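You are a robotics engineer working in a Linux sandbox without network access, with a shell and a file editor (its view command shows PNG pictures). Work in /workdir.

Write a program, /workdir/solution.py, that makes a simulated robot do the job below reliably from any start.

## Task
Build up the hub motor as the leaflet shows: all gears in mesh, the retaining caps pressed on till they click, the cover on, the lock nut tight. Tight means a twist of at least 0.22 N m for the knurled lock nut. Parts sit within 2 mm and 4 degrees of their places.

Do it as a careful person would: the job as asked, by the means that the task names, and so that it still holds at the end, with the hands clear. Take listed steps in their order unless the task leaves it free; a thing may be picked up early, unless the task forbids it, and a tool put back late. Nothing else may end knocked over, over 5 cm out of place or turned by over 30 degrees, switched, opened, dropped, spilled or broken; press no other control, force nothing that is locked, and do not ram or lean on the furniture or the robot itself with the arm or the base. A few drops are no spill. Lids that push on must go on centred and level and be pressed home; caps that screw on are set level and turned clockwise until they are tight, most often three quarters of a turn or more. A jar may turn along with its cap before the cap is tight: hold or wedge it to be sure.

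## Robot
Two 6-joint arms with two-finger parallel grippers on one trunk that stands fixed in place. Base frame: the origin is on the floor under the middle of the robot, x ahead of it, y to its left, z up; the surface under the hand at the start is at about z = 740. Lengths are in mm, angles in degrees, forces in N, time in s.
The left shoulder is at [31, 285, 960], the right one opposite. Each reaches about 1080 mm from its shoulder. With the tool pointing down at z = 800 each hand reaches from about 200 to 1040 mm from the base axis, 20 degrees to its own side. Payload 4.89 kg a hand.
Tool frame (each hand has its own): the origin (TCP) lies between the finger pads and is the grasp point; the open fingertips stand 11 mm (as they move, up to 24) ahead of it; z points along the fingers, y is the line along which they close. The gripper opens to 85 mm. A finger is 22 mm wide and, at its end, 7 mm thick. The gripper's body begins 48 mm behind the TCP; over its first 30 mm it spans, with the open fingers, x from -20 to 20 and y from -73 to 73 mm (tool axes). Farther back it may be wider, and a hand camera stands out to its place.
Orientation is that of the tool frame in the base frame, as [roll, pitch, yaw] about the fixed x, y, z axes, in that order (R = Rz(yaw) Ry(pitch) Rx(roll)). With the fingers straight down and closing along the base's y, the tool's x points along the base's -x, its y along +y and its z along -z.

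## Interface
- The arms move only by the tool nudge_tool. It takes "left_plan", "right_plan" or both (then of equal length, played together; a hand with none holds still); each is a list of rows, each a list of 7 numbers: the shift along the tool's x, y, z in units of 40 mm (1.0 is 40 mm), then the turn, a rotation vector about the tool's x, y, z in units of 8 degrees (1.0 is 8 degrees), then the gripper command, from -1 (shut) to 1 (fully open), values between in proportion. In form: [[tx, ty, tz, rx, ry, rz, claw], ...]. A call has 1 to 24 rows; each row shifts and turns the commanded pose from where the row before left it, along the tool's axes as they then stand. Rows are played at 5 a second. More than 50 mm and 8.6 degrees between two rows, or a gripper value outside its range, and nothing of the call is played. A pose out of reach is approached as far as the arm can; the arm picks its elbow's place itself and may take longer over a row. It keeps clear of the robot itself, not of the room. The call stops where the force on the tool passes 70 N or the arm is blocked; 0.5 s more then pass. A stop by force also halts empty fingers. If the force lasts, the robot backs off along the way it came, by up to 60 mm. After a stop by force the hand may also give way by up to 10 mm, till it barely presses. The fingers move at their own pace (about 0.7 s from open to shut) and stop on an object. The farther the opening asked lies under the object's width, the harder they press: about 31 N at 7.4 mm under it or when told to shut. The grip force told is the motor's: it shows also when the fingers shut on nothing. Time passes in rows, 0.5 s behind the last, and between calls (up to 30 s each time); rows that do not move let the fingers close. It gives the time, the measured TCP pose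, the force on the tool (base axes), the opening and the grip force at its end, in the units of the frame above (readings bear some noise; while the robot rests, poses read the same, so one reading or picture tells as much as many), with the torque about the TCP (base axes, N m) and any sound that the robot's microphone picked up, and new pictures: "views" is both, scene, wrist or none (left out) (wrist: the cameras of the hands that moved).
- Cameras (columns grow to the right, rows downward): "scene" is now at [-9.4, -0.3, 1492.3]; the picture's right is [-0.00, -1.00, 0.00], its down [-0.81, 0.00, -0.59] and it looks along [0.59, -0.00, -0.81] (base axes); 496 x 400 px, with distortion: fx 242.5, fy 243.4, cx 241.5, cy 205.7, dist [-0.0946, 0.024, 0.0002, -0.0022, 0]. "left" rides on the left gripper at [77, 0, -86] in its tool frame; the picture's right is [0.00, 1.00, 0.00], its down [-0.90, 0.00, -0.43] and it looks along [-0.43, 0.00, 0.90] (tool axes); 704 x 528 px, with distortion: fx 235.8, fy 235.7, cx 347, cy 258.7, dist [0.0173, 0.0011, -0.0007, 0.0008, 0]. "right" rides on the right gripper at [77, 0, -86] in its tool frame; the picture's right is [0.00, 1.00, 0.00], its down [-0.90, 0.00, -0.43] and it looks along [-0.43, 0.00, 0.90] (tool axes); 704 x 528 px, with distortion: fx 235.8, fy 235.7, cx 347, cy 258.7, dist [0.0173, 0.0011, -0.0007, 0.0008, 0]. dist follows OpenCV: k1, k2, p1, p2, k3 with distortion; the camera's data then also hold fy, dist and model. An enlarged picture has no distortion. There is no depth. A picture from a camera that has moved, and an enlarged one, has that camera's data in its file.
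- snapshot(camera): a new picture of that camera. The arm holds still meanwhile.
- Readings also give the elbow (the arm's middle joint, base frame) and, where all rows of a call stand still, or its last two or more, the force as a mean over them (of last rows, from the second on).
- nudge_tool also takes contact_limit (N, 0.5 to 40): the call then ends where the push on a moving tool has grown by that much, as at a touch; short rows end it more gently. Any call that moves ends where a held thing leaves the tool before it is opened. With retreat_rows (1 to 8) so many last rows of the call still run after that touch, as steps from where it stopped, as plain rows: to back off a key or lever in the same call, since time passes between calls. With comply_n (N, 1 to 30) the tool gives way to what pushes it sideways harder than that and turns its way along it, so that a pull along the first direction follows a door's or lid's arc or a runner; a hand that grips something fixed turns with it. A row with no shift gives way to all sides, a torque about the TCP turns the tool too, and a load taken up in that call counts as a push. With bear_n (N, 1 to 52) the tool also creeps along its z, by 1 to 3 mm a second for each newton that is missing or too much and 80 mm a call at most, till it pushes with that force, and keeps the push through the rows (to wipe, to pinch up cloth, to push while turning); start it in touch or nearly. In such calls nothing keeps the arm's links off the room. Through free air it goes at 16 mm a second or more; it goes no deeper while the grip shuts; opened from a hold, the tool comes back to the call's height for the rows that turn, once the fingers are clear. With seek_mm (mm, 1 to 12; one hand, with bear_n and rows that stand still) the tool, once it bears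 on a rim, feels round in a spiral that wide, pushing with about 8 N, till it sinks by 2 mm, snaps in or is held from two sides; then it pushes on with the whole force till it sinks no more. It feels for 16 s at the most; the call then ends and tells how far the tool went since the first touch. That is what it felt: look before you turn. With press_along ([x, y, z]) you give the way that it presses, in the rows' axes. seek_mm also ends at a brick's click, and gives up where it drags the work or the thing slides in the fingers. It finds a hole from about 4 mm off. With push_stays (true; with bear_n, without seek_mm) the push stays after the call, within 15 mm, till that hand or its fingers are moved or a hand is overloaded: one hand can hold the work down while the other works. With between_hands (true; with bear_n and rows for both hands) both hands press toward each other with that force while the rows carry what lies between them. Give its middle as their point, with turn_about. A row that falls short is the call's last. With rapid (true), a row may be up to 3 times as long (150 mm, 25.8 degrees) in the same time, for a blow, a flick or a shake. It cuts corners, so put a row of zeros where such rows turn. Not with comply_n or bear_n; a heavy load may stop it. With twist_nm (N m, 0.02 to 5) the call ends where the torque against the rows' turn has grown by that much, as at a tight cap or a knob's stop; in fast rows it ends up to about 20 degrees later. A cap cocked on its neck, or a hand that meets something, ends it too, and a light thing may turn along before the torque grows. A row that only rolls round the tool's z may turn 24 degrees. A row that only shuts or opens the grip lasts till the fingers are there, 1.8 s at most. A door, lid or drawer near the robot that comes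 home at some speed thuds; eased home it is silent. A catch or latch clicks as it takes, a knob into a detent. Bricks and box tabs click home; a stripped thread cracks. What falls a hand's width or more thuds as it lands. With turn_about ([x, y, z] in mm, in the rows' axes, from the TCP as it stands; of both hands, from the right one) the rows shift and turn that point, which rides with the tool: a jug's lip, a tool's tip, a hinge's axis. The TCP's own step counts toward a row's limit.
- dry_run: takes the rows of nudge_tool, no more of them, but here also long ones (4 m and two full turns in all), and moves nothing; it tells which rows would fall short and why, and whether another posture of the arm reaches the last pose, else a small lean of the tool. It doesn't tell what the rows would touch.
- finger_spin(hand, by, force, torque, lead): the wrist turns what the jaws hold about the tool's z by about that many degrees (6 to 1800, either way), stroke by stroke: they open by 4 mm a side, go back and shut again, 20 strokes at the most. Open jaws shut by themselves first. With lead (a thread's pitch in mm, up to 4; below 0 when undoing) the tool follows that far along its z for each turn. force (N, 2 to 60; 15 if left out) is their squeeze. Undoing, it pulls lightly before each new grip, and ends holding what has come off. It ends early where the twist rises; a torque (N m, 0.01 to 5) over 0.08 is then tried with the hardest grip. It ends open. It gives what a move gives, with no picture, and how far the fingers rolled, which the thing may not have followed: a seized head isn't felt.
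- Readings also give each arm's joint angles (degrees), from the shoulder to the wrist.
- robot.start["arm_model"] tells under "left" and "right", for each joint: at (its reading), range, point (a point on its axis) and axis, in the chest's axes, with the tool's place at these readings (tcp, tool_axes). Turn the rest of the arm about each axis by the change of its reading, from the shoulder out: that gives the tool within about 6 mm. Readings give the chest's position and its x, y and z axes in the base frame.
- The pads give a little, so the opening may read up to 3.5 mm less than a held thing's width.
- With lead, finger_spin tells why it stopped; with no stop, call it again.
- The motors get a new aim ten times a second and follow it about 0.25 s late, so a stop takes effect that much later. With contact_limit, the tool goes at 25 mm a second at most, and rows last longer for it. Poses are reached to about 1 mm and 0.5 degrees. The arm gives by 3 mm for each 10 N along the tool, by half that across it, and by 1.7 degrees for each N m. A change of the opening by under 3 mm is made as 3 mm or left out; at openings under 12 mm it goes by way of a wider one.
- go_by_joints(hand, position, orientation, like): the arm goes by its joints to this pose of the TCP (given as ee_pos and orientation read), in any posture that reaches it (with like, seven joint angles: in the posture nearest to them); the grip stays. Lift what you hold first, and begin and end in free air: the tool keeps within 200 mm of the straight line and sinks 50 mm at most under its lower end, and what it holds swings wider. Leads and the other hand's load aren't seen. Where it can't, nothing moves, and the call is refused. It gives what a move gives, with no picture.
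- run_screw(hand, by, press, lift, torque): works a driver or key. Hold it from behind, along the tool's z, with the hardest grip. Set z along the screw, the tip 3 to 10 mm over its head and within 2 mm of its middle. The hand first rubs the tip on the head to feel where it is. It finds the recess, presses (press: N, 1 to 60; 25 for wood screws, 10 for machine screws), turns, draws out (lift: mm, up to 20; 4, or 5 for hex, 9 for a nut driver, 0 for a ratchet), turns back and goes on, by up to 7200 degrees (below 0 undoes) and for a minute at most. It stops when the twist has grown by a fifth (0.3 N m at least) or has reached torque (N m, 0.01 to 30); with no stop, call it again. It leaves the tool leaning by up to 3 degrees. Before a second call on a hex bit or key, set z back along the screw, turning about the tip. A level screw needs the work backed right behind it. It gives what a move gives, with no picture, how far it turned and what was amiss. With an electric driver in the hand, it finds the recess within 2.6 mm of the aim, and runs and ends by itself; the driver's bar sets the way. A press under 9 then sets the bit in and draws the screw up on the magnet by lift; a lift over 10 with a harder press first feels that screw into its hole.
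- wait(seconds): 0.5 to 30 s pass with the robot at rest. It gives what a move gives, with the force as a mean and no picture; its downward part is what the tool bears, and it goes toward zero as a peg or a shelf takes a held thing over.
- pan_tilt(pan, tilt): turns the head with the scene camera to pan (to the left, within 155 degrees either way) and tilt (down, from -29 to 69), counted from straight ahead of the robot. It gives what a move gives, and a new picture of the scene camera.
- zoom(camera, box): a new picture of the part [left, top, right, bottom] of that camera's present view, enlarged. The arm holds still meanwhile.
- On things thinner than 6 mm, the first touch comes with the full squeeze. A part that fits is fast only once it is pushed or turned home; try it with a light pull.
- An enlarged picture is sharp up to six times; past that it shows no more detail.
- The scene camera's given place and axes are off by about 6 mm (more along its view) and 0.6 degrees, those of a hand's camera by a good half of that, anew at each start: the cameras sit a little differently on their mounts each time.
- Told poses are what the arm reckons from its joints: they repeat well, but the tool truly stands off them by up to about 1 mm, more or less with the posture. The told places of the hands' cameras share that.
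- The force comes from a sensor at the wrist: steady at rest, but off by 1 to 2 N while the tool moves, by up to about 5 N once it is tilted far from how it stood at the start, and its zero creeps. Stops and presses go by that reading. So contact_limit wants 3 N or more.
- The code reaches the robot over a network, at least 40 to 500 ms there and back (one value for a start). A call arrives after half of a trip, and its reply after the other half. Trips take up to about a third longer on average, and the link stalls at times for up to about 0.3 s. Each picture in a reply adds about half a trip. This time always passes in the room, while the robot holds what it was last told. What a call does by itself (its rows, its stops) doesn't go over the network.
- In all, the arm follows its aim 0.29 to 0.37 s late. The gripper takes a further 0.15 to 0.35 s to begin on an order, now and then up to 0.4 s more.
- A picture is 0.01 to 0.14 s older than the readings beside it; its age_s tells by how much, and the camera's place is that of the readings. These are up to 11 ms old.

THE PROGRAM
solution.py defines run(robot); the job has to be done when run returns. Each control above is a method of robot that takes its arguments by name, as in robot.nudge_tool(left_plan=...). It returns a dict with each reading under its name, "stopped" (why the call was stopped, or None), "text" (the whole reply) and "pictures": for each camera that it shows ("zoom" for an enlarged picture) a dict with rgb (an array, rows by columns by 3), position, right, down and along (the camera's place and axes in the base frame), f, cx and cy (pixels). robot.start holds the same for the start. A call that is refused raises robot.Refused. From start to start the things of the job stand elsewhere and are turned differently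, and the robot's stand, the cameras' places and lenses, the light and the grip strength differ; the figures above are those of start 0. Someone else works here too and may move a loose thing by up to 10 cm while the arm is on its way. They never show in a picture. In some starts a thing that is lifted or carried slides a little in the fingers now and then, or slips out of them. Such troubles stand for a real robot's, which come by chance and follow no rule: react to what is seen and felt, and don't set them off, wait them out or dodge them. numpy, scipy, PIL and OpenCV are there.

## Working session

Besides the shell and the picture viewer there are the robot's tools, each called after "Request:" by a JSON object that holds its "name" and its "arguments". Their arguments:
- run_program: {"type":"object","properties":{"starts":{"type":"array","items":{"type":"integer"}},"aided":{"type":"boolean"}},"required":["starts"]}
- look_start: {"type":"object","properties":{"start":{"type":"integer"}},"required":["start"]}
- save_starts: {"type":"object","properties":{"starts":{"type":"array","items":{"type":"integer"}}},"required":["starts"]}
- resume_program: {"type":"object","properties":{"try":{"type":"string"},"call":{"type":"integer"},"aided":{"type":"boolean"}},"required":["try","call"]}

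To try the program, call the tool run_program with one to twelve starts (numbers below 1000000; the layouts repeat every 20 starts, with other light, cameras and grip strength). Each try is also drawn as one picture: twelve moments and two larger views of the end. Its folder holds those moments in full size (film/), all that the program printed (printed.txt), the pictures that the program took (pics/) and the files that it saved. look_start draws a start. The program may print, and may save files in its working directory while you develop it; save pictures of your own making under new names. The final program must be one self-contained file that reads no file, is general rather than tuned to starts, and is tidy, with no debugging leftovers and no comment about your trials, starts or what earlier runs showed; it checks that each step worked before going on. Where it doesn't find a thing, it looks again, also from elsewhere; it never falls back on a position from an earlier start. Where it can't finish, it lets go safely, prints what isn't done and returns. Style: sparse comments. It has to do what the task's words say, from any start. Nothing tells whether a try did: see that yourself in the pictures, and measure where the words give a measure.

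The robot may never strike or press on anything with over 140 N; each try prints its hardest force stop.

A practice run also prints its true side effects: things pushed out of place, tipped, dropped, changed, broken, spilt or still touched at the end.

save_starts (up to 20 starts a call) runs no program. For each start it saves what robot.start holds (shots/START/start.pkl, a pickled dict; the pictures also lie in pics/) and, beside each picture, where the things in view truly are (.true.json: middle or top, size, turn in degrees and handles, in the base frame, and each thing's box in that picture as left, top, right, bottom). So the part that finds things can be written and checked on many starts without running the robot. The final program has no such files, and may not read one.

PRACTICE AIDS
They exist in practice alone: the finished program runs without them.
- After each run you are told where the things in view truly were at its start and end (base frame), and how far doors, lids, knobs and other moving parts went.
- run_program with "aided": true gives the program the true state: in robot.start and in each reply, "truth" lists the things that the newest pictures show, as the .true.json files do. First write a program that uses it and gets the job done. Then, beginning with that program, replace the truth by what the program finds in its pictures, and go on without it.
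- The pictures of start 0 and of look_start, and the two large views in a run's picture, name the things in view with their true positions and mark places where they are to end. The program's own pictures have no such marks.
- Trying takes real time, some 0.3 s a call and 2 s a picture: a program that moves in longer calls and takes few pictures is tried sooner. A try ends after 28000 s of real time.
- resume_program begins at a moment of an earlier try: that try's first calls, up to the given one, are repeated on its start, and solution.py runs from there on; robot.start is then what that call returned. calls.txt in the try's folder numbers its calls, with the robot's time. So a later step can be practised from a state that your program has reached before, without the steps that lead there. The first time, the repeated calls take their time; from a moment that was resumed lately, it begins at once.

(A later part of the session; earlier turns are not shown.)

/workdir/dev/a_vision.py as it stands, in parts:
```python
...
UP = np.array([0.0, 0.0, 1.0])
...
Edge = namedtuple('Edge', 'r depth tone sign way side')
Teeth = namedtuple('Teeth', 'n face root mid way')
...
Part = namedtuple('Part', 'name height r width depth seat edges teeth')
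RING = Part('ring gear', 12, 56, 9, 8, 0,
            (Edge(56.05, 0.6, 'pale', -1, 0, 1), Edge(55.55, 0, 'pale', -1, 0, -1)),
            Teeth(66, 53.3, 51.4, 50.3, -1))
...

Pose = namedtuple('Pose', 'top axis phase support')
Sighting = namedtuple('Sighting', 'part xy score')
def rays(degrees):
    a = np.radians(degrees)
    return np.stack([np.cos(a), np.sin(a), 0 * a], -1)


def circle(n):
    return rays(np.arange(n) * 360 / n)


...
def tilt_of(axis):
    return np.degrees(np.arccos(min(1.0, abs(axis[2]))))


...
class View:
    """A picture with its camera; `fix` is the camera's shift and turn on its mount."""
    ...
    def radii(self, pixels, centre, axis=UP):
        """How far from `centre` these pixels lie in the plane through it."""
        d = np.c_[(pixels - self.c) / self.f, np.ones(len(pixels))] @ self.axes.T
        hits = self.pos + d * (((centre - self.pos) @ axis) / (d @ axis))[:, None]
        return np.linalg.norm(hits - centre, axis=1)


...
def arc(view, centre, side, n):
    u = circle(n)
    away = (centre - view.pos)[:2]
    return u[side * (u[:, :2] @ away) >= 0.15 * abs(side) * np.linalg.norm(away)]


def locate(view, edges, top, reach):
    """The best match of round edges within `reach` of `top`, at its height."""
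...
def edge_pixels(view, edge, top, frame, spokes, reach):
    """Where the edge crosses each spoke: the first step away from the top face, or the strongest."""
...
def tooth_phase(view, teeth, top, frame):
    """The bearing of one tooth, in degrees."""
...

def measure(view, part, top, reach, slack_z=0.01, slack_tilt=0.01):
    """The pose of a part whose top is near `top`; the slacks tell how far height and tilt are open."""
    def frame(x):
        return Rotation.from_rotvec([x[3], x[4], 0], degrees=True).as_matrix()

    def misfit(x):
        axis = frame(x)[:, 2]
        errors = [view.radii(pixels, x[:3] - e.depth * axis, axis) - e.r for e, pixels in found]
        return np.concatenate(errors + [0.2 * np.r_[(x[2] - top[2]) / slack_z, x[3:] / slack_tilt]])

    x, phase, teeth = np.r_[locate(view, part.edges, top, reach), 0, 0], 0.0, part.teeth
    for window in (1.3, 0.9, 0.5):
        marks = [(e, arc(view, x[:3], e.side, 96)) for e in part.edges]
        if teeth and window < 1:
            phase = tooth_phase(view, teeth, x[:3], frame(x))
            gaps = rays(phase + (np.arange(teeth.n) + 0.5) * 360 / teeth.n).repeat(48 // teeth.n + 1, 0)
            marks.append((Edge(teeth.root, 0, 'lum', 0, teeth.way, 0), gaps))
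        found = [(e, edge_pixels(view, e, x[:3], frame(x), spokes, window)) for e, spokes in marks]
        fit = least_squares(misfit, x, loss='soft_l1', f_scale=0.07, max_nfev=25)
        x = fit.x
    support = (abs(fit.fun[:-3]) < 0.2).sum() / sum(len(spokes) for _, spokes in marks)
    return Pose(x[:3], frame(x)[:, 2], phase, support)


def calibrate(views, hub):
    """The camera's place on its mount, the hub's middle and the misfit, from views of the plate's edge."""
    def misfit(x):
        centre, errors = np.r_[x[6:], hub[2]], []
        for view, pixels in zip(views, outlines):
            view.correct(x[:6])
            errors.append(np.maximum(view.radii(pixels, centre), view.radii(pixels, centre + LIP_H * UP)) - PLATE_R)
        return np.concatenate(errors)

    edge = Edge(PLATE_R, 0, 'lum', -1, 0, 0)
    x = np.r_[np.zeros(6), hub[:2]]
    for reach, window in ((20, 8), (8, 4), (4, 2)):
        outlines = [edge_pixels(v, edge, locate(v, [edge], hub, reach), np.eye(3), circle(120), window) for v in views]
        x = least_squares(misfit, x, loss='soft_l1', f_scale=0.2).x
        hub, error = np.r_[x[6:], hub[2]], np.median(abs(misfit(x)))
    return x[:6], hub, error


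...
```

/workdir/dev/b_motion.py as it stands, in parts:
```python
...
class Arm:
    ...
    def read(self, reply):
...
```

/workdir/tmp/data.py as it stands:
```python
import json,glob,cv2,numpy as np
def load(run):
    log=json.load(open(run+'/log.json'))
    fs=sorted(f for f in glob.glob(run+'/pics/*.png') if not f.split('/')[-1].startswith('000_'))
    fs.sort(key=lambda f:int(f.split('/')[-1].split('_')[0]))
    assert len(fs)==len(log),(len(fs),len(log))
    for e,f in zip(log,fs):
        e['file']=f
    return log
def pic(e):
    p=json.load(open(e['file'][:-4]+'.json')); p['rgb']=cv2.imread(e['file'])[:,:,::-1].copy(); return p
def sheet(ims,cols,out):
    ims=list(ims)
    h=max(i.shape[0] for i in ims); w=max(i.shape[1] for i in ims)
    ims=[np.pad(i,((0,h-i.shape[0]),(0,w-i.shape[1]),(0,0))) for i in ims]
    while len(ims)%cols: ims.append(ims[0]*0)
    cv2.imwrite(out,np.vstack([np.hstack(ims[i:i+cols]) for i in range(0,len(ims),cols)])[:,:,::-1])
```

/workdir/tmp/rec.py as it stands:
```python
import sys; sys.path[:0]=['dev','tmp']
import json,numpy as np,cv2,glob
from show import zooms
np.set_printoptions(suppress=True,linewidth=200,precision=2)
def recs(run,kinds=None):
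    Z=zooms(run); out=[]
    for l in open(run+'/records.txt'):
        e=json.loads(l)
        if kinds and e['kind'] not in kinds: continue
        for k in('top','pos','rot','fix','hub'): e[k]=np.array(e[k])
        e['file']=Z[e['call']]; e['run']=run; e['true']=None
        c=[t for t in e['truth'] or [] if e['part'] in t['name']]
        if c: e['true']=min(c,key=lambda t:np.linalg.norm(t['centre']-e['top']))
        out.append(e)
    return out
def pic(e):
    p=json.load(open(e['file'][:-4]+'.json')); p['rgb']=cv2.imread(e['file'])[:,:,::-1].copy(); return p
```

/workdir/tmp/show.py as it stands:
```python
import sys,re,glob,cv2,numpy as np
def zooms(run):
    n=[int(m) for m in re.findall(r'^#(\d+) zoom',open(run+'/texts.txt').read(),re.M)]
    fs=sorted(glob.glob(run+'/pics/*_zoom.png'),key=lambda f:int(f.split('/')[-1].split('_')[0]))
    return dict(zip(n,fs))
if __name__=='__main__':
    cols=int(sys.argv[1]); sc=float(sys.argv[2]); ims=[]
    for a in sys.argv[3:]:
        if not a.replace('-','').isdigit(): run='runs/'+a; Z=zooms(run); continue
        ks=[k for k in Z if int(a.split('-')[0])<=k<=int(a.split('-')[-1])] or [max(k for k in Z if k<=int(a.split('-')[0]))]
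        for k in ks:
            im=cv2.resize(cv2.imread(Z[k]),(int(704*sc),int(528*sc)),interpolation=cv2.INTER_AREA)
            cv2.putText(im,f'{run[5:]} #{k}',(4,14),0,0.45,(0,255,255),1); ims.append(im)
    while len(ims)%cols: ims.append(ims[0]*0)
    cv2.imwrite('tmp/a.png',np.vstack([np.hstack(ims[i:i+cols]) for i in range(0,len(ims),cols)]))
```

View /workdir/tmp/a.png

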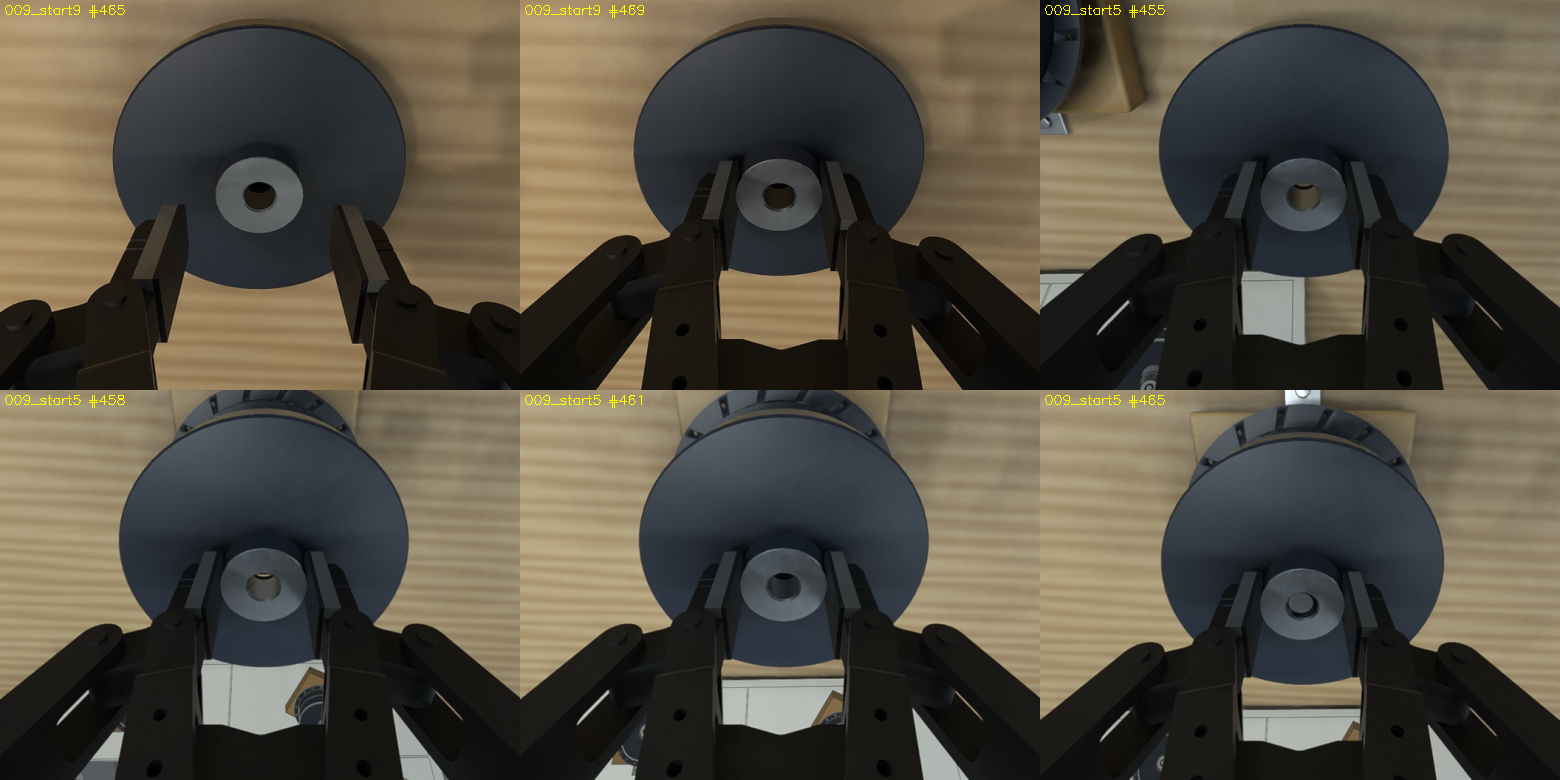

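```bash
cd /workdir; python3 - <<'E'
s=open('dev/a_vision.py').read()
a=s.index("RING = Part("); b=s.index("Pose = namedtuple")
s=s[:a]+'''RING = Part('ring gear', 12, 56, 9, 9, 0,
            (Edge(55.9, 0.6, 'pale', -1, 0, 1), Edge(55.55, 0, 'pale', -1, 0, -1)), Teeth(66, 53.3, 51.4, 50.3, -1))
SUN = Part('sun gear', 18, 15, 29.5, 12, 0, (Edge(6.96, 0, 'lum', 1, -1, 0),), Teeth(18, 9.5, 11.54, 12.7, 1))
BEARING = Part('ball bearing', 13, 11, 22, 10, 0,
               (Edge(6.03, 0, 'red', 1, 0, 0), Edge(9.07, 0, 'red', -1, 0, 0)), None)
PLANET = Part('planet gear', 14, 19.5, 38.7, 9, 0, (Edge(12.0, 0, 'lum', 1, -1, 0),), Teeth(24, 14.2, 16.05, 17.1, 1))
CAP = Part('retaining cap', 9, 13, 26, 7, 14.2,
           (Edge(12.61, 0.6, 'lum', 1, 0, 1), Edge(12.77, 8.9, 'lum', 1, 0, -1)), None)
COVER = Part('side cover', 41, 63, 35, 13, 2.8,
             (Edge(17.47, 0, 'lum', -1, 0, 0), Edge(62.4, 16.1, 'pale', -1, 0, 0)), None)
NUT = Part('lock nut', 12, 15, 30, 9, 43.8, (Edge(7.13, 0, 'lum', 1, -1, 0), Edge(13.93, 0, 'pale', -1, 1, 0)), None)

'''+s[b:]
a=s.index("def measure("); b=s.index("def calibrate")
s=s[:a]+'''def measure(view, part, top, reach, slack=0.01, axis=UP):
    """The pose of a part whose top is within `reach` of `top`; `slack` frees its height (mm) and tilt (degrees)."""
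    def frame(x):
        return Rotation.from_rotvec([x[3], x[4], 0], degrees=True).as_matrix()

    def misfit(x):
        normal = frame(x)[:, 2]
        errors = [(view.radii(pixels, x[:3] - e.depth * normal, normal) - e.r) / (1 + e.r / 50) for e, pixels in found]
        return np.concatenate(errors + [np.sqrt(np.expm1(np.minimum(((x - guess)[2:] / slack) ** 2, 30))) * 0.1])

    guess = np.r_[locate(view, part.edges, top, reach) if reach else top, np.degrees([-axis[1], axis[0]])]
    x, phase, teeth = guess, 0.0, part.teeth
    for window in (1.3, 0.9, 0.6, 0.5):
        marks = [(e, arc(view, x[:3], e.side, 96)) for e in part.edges]
        if teeth and window < 1:
            phase = tooth_phase(view, teeth, x[:3], frame(x))
            gaps = rays(phase + (np.arange(teeth.n) + 0.5) * 360 / teeth.n).repeat(48 // teeth.n + 1, 0)
            marks.append((Edge(teeth.root, 0, 'lum', 0, teeth.way, 0), gaps))
        found = [(e, edge_pixels(view, e, x[:3], frame(x), spokes, window * (1 + e.r / 50))) for e, spokes in marks]
        free = 5 if slack > 0.1 and window < 1 else 2
        fit = least_squares(lambda y: misfit(np.r_[y, x[free:]]), x[:free], loss='cauchy', f_scale=window / 6, max_nfev=25)
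        x = np.r_[fit.x, x[free:]]
    support = (abs(fit.fun[:-3]) < 0.16).sum() / sum(len(spokes) for _, spokes in marks)
    return Pose(x[:3], frame(x)[:, 2], phase, support)


'''+s[b:]
s=s.replace("[np.sqrt(np.expm1(np.minimum(((x - guess)[2:] / slack) ** 2, 30))) * 0.1]","[0.1 * (x - guess)[2:] / slack]")
open('dev/a_vision.py','w').write(s)
E
cat > tmp/hold.py <<'E'
import sys; sys.path[:0]=['dev','tmp']
from rec import *
from a_vision import *
P={p.name:p for p in (RING,SUN,BEARING,PLANET,CAP,COVER,NUT)}
R={}
for run in sorted(glob.glob('runs/009_*')):
    for e in recs(run,['hover','hold']):
        part=P[e['part']]; v=View(pic(e),e['fix'])
        if e['kind']=='hover':
            n=0; pose=measure(v,part,e['top'],8); R.setdefault((part.name,'hover'),[]).append([pose.support]); continue
        if e['opening']<3 or (run.endswith('9') and e['call'] in (177,180,183,294,442)): continue
        n+=1; rot=e['rot']
        if n==1:
            a=measure(v,part,e['top'],4); off=rot.T@(a.top-e['pos']); ref=a.support
        top=e['pos']+rot@off
        a=measure(v,part,top,0,axis=-rot[:,2]); b=measure(v,part,top,4 if n<3 else 0,5,axis=-rot[:,2])
        R.setdefault((part.name,f'hold{n}'),[]).append(np.r_[a.support,np.linalg.norm(a.top-top),b.support,rot.T@(b.top-top),tilt_of(rot.T@b.axis)])
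for k in sorted(R):
    r=np.array(R[k])
    if r.shape[1]==1: print(k,len(r),np.percentile(r,[0,50])); continue
    print(k,len(r),'fixed sup',np.percentile(r[:,0],[0,50]),'shift',np.percentile(r[:,1],[50,100]),'free sup',np.percentile(r[:,2],[0,50]),'mean',r[:,3:].mean(0),'max',abs(r[:,3:]).max(0))
E
python3 tmp/hold.py
```

```text
('ball bearing', 'hold1') 18 fixed sup [0.7  0.92] shift [0.   0.01] free sup [0.74 0.93] mean [-0.86 -0.01  1.16  1.33] max [1.73 0.07 2.39 2.3 ]
('ball bearing', 'hold2') 17 fixed sup [0.85 0.96] shift [0.36 0.53] free sup [0.87 0.97] mean [-0.83 -0.03  1.04  1.3 ] max [1.59 0.47 1.8  1.91]
('ball bearing', 'hold3') 16 fixed sup [0.84 0.91] shift [0.71 1.96] free sup [0.9  0.94] mean [-0.72 -0.13  1.03  1.29] max [1.85 1.73 2.23 2.38]
('ball bearing', 'hold4') 16 fixed sup [0.86 0.92] shift [0.69 1.93] free sup [0.88 0.94] mean [-0.77 -0.07  1.11  1.29] max [2.19 1.68 2.24 2.49]
('ball bearing', 'hover') 18 [0.82 0.98]
('lock nut', 'hold1') 5 fixed sup [0.76 0.91] shift [0.01 0.01] free sup [0.75 0.91] mean [ 0.06 -0.   -0.08  0.38] max [0.28 0.01 0.37 0.69]
('lock nut', 'hold2') 5 fixed sup [0.76 0.85] shift [0.39 0.49] free sup [0.76 0.86] mean [-0.04 -0.16  0.06  0.38] max [0.3  0.42 0.23 0.53]
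('lock nut', 'hold3') 5 fixed sup [0.76 0.82] shift [0.12 0.24] free sup [0.7  0.74] mean [-0.05 -0.11  0.08  1.24] max [0.32 0.23 0.3  2.91]
('lock nut', 'hold4') 5 fixed sup [0.76 0.8 ] shift [0.37 0.55] free sup [0.71 0.76] mean [-0.24 -0.05 -0.07  1.21] max [0.52 0.38 0.35 2.76]
('lock nut', 'hover') 5 [0.67 0.85]
('planet gear', 'hold1') 18 fixed sup [0.62 0.78] shift [0.02 0.05] free sup [0.6  0.78] mean [ 0.1   0.01 -0.19  0.54] max [0.36 0.04 0.5  2.08]
('planet gear', 'hold2') 18 fixed sup [0.61 0.84] shift [0.26 0.66] free sup [0.4  0.84] mean [-0.4   0.04  0.89  1.61] max [3.22 0.75 4.48 9.22]
('planet gear', 'hold3') 18 fixed sup [0.58 0.87] shift [0.56 1.41] free sup [0.73 0.88] mean [-0.    0.05 -0.12  0.49] max [0.87 0.87 0.53 1.32]
('planet gear', 'hold4') 17 fixed sup [0.64 0.85] shift [0.56 1.04] free sup [0.68 0.87] mean [ 0.05 -0.01 -0.23  0.32] max [0.9  0.78 0.69 0.81]
('planet gear', 'hover') 18 [0.74 0.94]
('retaining cap', 'hold1') 18 fixed sup [0.6  0.85] shift [0.03 0.05] free sup [0.72 0.85] mean [-0.16 -0.    0.37  1.04] max [0.88 0.26 1.34 2.54]
('retaining cap', 'hold2') 18 fixed sup [0.87 0.98] shift [0.26 0.61] free sup [0.93 0.99] mean [-0.2  -0.02  0.25  0.38] max [0.6  0.48 0.91 0.82]
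('retaining cap', 'hold3') 18 fixed sup [0.56 0.88] shift [0.47 0.93] free sup [0.66 0.9 ] mean [ 0.02 -0.04  0.1   1.12] max [1.38 0.91 1.02 4.82]
('retaining cap', 'hold4') 17 fixed sup [0.59 0.76] shift [0.5 0.9] free sup [0.63 0.76] mean [ 0.43  0.01 -0.11  2.26] max [2.05 0.86 0.96 6.16]
('retaining cap', 'hover') 18 [0.82 0.96]
('ring gear', 'hold1') 6 fixed sup [0.45 0.58] shift [0.07 0.14] free sup [0.56 0.62] mean [ 0.01 -0.03  0.51  0.69] max [0.16 0.34 0.98 1.02]
('ring gear', 'hold2') 6 fixed sup [0.3  0.52] shift [0.5  1.28] free sup [0.61 0.64] mean [-0.09  0.23  0.88  0.52] max [0.58 0.97 1.64 0.72]
('ring gear', 'hold3') 6 fixed sup [0.28 0.43] shift [1.02 1.77] free sup [0.43 0.6 ] mean [0.04 0.36 0.88 1.08] max [0.76 1.3  1.18 2.05]
('ring gear', 'hold4') 6 fixed sup [0.28 0.32] shift [1.67 2.43] free sup [0.39 0.43] mean [-0.05 -0.13  0.35  1.18] max [0.89 0.34 1.01 2.49]
('ring gear', 'hover') 15 [0.4  0.69]
('side cover', 'hold1') 5 fixed sup [0.57 0.67] shift [0.04 0.07] free sup [0.74 0.76] mean [ 0.04 -0.02 -0.    0.51] max [0.28 0.05 0.49 0.71]
('side cover', 'hold2') 5 fixed sup [0.56 0.67] shift [0.31 0.75] free sup [0.76 0.77] mean [ 0.13 -0.03  0.06  0.56] max [0.39 0.67 0.55 0.73]
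('side cover', 'hold3') 4 fixed sup [0.44 0.61] shift [0.48 0.67] free sup [0.75 0.76] mean [0.28 0.09 0.03 0.62] max [0.49 0.44 0.64 0.81]
('side cover', 'hold4') 4 fixed sup [0.49 0.63] shift [0.4  0.62] free sup [0.74 0.75] mean [ 0.26 -0.06  0.09  0.59] max [0.39 0.39 0.73 0.79]
('side cover', 'hover') 5 [0.78 0.82]
('sun gear', 'hold1') 6 fixed sup [0.93 0.98] shift [0.   0.01] free sup [0.93 0.98] mean [ 0.19 -0.   -0.24  0.52] max [0.31 0.01 0.38 0.71]
('sun gear', 'hold2') 6 fixed sup [0.91 0.96] shift [0.3  0.49] free sup [0.91 0.95] mean [ 0.29  0.03 -0.24  0.5 ] max [0.67 0.29 0.42 0.84]
('sun gear', 'hold3') 6 fixed sup [0.91 0.94] shift [0.25 0.35] free sup [0.9  0.94] mean [ 0.31  0.04 -0.43  0.59] max [0.51 0.32 0.72 0.84]
('sun gear', 'hold4') 6 fixed sup [0.91 0.95] shift [0.14 0.28] free sup [0.93 0.95] mean [ 0.33  0.02 -0.33  0.65] max [0.62 0.18 0.44 0.92]
('sun gear', 'hover') 6 [0.97 0.99]
```

```bash
cd /workdir; cat > tmp/dbg.py <<'E'
import sys; sys.path[:0]=['dev','tmp']
from rec import *
import a_vision as A
from a_vision import *
from data import sheet
P={p.name:p for p in (RING,SUN,BEARING,PLANET,CAP,COVER,NUT)}
def drawn(v,rgb,*a,**k):
    got=[]; old=A.edge_pixels
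    def spy(*x): r=old(*x); got.append(r); return r
    A.edge_pixels=spy; pose=measure(v,*a,**k); A.edge_pixels=old
    im=rgb.copy(); part=a[0]
    for px in got[-(len(part.edges)+bool(part.teeth)):]:
        for u in px: cv2.circle(im,(int(round(u[0])),int(round(u[1]))),1,(255,0,0),-1)
    return pose,im
if __name__=='__main__':
  ims=[]
  for run in sorted(glob.glob('runs/009_*')):
    for e in recs(run,['hover','hold']):
        part=P[e['part']]
        if e['kind']=='hover': n=0
        else: n+=1
        if (part is PLANET and n==2) or (part is RING and n==0):
            p=pic(e); v=View(p,e['fix'])
            pose,im=drawn(v,p['rgb'],part,e['top'],4,5 if n else .01)
            if pose.support<(.7 if n else .5): print(run,e['call'],pose); ims.append(im)
  sheet(ims[:6],3,'tmp/a.png')
E
python3 tmp/dbg.py
```

```text
runs/009_start2 59 Pose(top=array([453.93, 119.95, 752.3 ]), axis=array([0., 0., 1.]), phase=np.float64(-1.5689944746268047), support=np.float64(0.474025974025974))
runs/009_start2 67 Pose(top=array([453.96, 119.64, 752.3 ]), axis=array([0., 0., 1.]), phase=np.float64(-1.5966230353499542), support=np.float64(0.4025974025974026))
runs/009_start2 75 Pose(top=array([453.97, 119.71, 752.3 ]), axis=array([0., 0., 1.]), phase=np.float64(-1.5842062854733763), support=np.float64(0.44155844155844154))
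runs/009_start2 83 Pose(top=array([453.9 , 120.11, 752.3 ]), axis=array([0., 0., 1.]), phase=np.float64(-1.5847536552693382), support=np.float64(0.487012987012987))
runs/009_start5 237 Pose(top=array([ 670.52, -192.71,  800.89]), axis=array([-0.01, -0.06,  1.  ]), phase=np.float64(-4.315609614238085), support=np.float64(0.49404761904761907))
runs/009_start5 274 Pose(top=array([794.64, -17.66, 803.08]), axis=array([ 0.07, -0.  ,  1.  ]), phase=np.float64(-6.95739649477629), support=np.float64(0.4583333333333333))
runs/009_start6 239 Pose(top=array([631.78, -23.03, 800.1 ]), axis=array([-0.04, -0.03,  1.  ]), phase=np.float64(-5.824169363350189), support=np.float64(0.5952380952380952))
runs/009_start6 313 Pose(top=array([487.14, -24.79, 799.41]), axis=array([-0.04, -0.01,  1.  ]), phase=np.float64(-4.448086566419145), support=np.float64(0.48214285714285715))
runs/009_start7 279 Pose(top=array([ 645.53, -190.43,  802.34]), axis=array([0.07, 0.01, 1.  ]), phase=np.float64(-4.922862602138423), support=np.float64(0.5))
```

View /workdir/tmp/a.png

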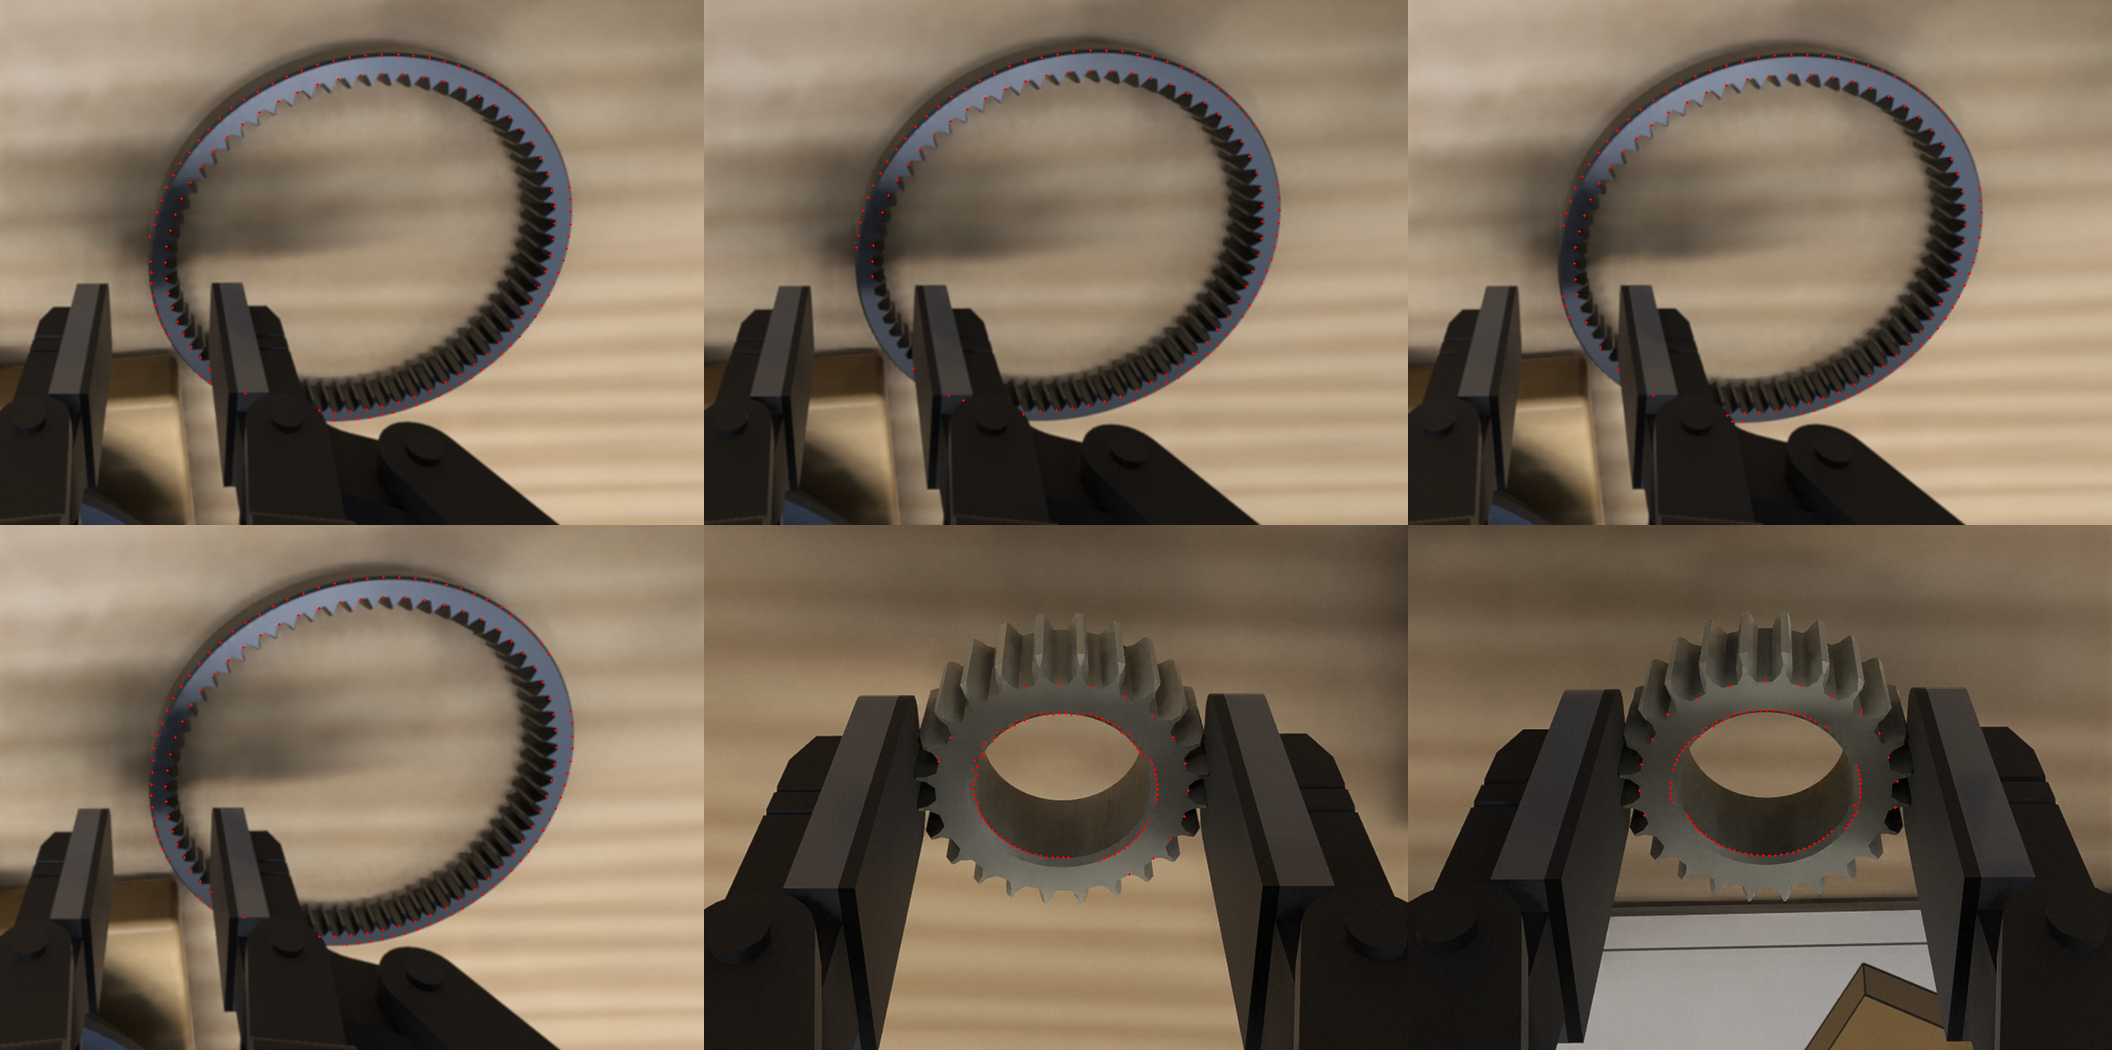

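```bash
cd /workdir; python3 - <<'E'
s=open('dev/a_vision.py').read()
a=s.index("def measure("); b=s.index("def calibrate")
s=s[:a]+'''def refine(view, part, top, axis, slack):
    """Fits the part's edges; `slack` tells how far its height (mm) and tilt (degrees) are open."""
    def frame(x):
        return Rotation.from_rotvec([x[3], x[4], 0], degrees=True).as_matrix()

    def misfit(x):
        normal = frame(x)[:, 2]
        errors = [(view.radii(pixels, x[:3] - e.depth * normal, normal) - e.r) / (1 + e.r / 50) for e, pixels in found]
        return np.concatenate(errors + [0.1 * (x - guess)[2:] / max(slack, 1)])

    guess = np.r_[top, Rotation.align_vectors([axis], [UP])[0].as_rotvec(degrees=True)[:2]]
    x, phase, teeth = guess, 0.0, part.teeth
    for window in (1.3, 0.9, 0.6, 0.5):
        marks = [(e, arc(view, x[:3], e.side, 96)) for e in part.edges]
        if teeth and window < 1:
            phase = tooth_phase(view, teeth, x[:3], frame(x))
            gaps = rays(phase + (np.arange(teeth.n) + 0.5) * 360 / teeth.n).repeat(48 // teeth.n + 1, 0)
            marks.append((Edge(teeth.root, 0, 'lum', 0, teeth.way, 0), gaps))
        found = [(e, edge_pixels(view, e, x[:3], frame(x), spokes, window * (1 + e.r / 50))) for e, spokes in marks]
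        free = 5 if slack and window < 1 else 2
        fit = least_squares(lambda y: misfit(np.r_[y, x[free:]]), x[:free], loss='cauchy', f_scale=window / 6, max_nfev=20)
        x = np.r_[fit.x, x[free:]]
    support = np.exp(-(fit.fun[:-3] / 0.2) ** 2).sum() / sum(len(spokes) for _, spokes in marks)
    return Pose(x[:3], frame(x)[:, 2], phase, support)


def measure(view, part, top, reach, slack=0):
    """The pose of an upright part whose top is within `reach` of `top`."""
    top = locate(view, part.edges, top, reach)
    away = (top - view.pos) * [1, 1, 0]
    away /= np.linalg.norm(away)
    return max((refine(view, part, top + k * away, UP, slack) for k in (0, 1, -1)), key=lambda pose: pose.support)


'''+s[b:]
s=s.replace("""               (Edge(6.03, 0, 'red', 1, 0, 0), Edge(9.07, 0, 'red', -1, 0, 0)), None)""",
"""               (Edge(6.07, 0, 'red', 1, 0, 1), Edge(6.07, 0.3, 'red', 1, 0, -1),
                Edge(9.13, 0.3, 'red', -1, 0, 1), Edge(9.13, 0, 'red', -1, 0, -1)), None)""")
open('dev/a_vision.py','w').write(s)
s=open('tmp/rec.py').read()
s+='''
def tool(e,v):
    """tool pose from the picture's camera"""
    import re
    r=e['run']; p=json.load(open(f"{r}/pics/000_{e['side']}.json"))
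    A=np.array([[0,1,0],[-.9026,0,-.4306],[-.4306,0,.9026]]).T
    rot=v.told_axes@A.T
    return v.told_pos-rot@[77,0,-86.],rot
'''
open('tmp/rec.py','w').write(s)
s=open('tmp/hold.py').read()
s=s.replace("rot=e['rot']","e['pos'],rot=tool(e,v)").replace("pose=measure(v,part,e['top'],8)","pose=measure(v,part,e['top'],8,3*(part is RING))")
s=s.replace("a=measure(v,part,top,0,axis=-rot[:,2]); b=measure(v,part,top,4 if n<3 else 0,5,axis=-rot[:,2])","a=refine(v,part,top,-rot[:,2],0); b=measure(v,part,top,4,5) if n<3 else refine(v,part,top,-rot[:,2],5)")
open('tmp/hold.py','w').write(s)
E
python3 tmp/hold.py
```

```text
('ball bearing', 'hold1') 18 fixed sup [0.6  0.78] shift [0.01 0.04] free sup [0.65 0.82] mean [-1.12 -0.01  1.53  1.54] max [1.97 0.1  2.69 2.16]
('ball bearing', 'hold2') 17 fixed sup [0.67 0.8 ] shift [0.02 0.07] free sup [0.73 0.85] mean [-1.16 -0.02  1.55  1.45] max [1.91 0.1  2.61 2.26]
('ball bearing', 'hold3') 16 fixed sup [0.67 0.74] shift [0.05 0.14] free sup [0.68 0.78] mean [-1.08 -0.01  1.46  1.56] max [1.87 0.09 2.59 2.13]
('ball bearing', 'hold4') 16 fixed sup [0.69 0.75] shift [0.05 0.12] free sup [0.71 0.79] mean [-1.1  -0.01  1.49  1.5 ] max [1.88 0.09 2.61 2.09]
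('ball bearing', 'hover') 18 [0.63 0.81]
('lock nut', 'hold1') 5 fixed sup [0.74 0.9 ] shift [0.   0.02] free sup [0.74 0.91] mean [ 0.06 -0.   -0.08  0.03] max [0.28 0.   0.38 0.15]
('lock nut', 'hold2') 5 fixed sup [0.71 0.83] shift [0.02 0.03] free sup [0.72 0.84] mean [ 0.02 -0.01  0.01  0.09] max [0.24 0.02 0.27 0.36]
('lock nut', 'hold3') 5 fixed sup [0.73 0.78] shift [0.02 0.03] free sup [0.71 0.79] mean [ 0.01 -0.01 -0.01  0.78] max [0.28 0.02 0.33 2.26]
('lock nut', 'hold4') 5 fixed sup [0.74 0.78] shift [0.02 0.03] free sup [0.73 0.75] mean [-0.01 -0.01 -0.03  1.09] max [0.29 0.02 0.35 2.71]
('lock nut', 'hover') 5 [0.66 0.83]
('planet gear', 'hold1') 18 fixed sup [0.58 0.78] shift [0.03 0.06] free sup [0.59 0.79] mean [ 0.1   0.01 -0.19  0.37] max [0.36 0.03 0.49 2.02]
('planet gear', 'hold2') 18 fixed sup [0.63 0.8 ] shift [0.03 0.05] free sup [0.69 0.83] mean [ 0.11  0.01 -0.15  0.17] max [0.34 0.03 0.54 1.42]
('planet gear', 'hold3') 18 fixed sup [0.63 0.84] shift [0.05 0.1 ] free sup [0.72 0.86] mean [ 0.07  0.01 -0.14  0.21] max [0.36 0.05 0.47 0.92]
('planet gear', 'hold4') 17 fixed sup [0.61 0.83] shift [0.03 0.07] free sup [0.67 0.86] mean [ 0.08  0.   -0.13  0.15] max [0.36 0.04 0.44 0.58]
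('planet gear', 'hover') 18 [0.74 0.93]
('retaining cap', 'hold1') 18 fixed sup [0.62 0.81] shift [0.03 0.06] free sup [0.71 0.84] mean [-0.16  0.    0.37  0.9 ] max [0.88 0.27 1.34 2.46]
('retaining cap', 'hold2') 18 fixed sup [0.72 0.92] shift [0.04 0.1 ] free sup [0.88 0.93] mean [-0.2  -0.03  0.28  0.18] max [0.81 0.09 1.06 0.6 ]
('retaining cap', 'hold3') 18 fixed sup [0.64 0.82] shift [0.05 0.1 ] free sup [0.66 0.84] mean [-0.04 -0.01  0.2   0.89] max [1.54 0.13 1.21 4.79]
('retaining cap', 'hold4') 17 fixed sup [0.58 0.7 ] shift [0.05 0.12] free sup [0.63 0.72] mean [ 0.38 -0.02 -0.04  2.07] max [1.52 0.12 1.04 6.18]
('retaining cap', 'hover') 18 [0.79 0.9 ]
('ring gear', 'hold1') 6 fixed sup [0.43 0.56] shift [0.07 0.19] free sup [0.58 0.61] mean [-0.01  0.01  0.44  0.34] max [0.16 0.34 0.96 0.79]
('ring gear', 'hold2') 6 fixed sup [0.29 0.53] shift [0.52 0.9 ] free sup [0.61 0.62] mean [0.03 0.07 0.84 0.06] max [0.3  0.41 1.57 0.38]
('ring gear', 'hold3') 6 fixed sup [0.29 0.38] shift [0.84 2.22] free sup [0.43 0.58] mean [-0.04  0.11  1.    0.92] max [0.45 0.58 1.52 1.92]
('ring gear', 'hold4') 6 fixed sup [0.22 0.37] shift [0.98 2.35] free sup [0.42 0.46] mean [-0.01 -0.23  0.61  0.9 ] max [0.31 0.51 1.43 2.1 ]
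('ring gear', 'hover') 15 [0.67 0.72]
('side cover', 'hold1') 5 fixed sup [0.58 0.62] shift [0.05 0.07] free sup [0.74 0.75] mean [ 0.03 -0.02 -0.    0.13] max [0.28 0.05 0.5  0.66]
('side cover', 'hold2') 5 fixed sup [0.56 0.6 ] shift [0.05 0.09] free sup [0.75 0.75] mean [-0.   -0.04  0.06  0.11] max [0.28 0.12 0.54 0.3 ]
('side cover', 'hold3') 4 fixed sup [0.55 0.6 ] shift [0.04 0.09] free sup [0.73 0.75] mean [-0.01 -0.04  0.09  0.35] max [0.27 0.15 0.55 0.62]
('side cover', 'hold4') 4 fixed sup [0.57 0.59] shift [0.03 0.05] free sup [0.73 0.75] mean [ 0.   -0.04  0.07  0.26] max [0.27 0.12 0.54 0.66]
('side cover', 'hover') 5 [0.73 0.78]
('sun gear', 'hold1') 6 fixed sup [0.86 0.96] shift [0.   0.01] free sup [0.9  0.97] mean [ 0.19 -0.   -0.24  0.22] max [0.31 0.01 0.38 0.47]
('sun gear', 'hold2') 6 fixed sup [0.83 0.93] shift [0.01 0.02] free sup [0.87 0.94] mean [ 0.2  -0.   -0.25  0.08] max [0.32 0.01 0.41 0.33]
('sun gear', 'hold3') 6 fixed sup [0.85 0.91] shift [0.01 0.03] free sup [0.88 0.92] mean [ 0.22 -0.   -0.3   0.15] max [0.37 0.02 0.44 0.57]
('sun gear', 'hold4') 6 fixed sup [0.87 0.91] shift [0.01 0.03] free sup [0.9  0.93] mean [ 0.23 -0.   -0.31  0.29] max [0.36 0.02 0.44 0.86]
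('sun gear', 'hover') 6 [0.92 0.97]
```

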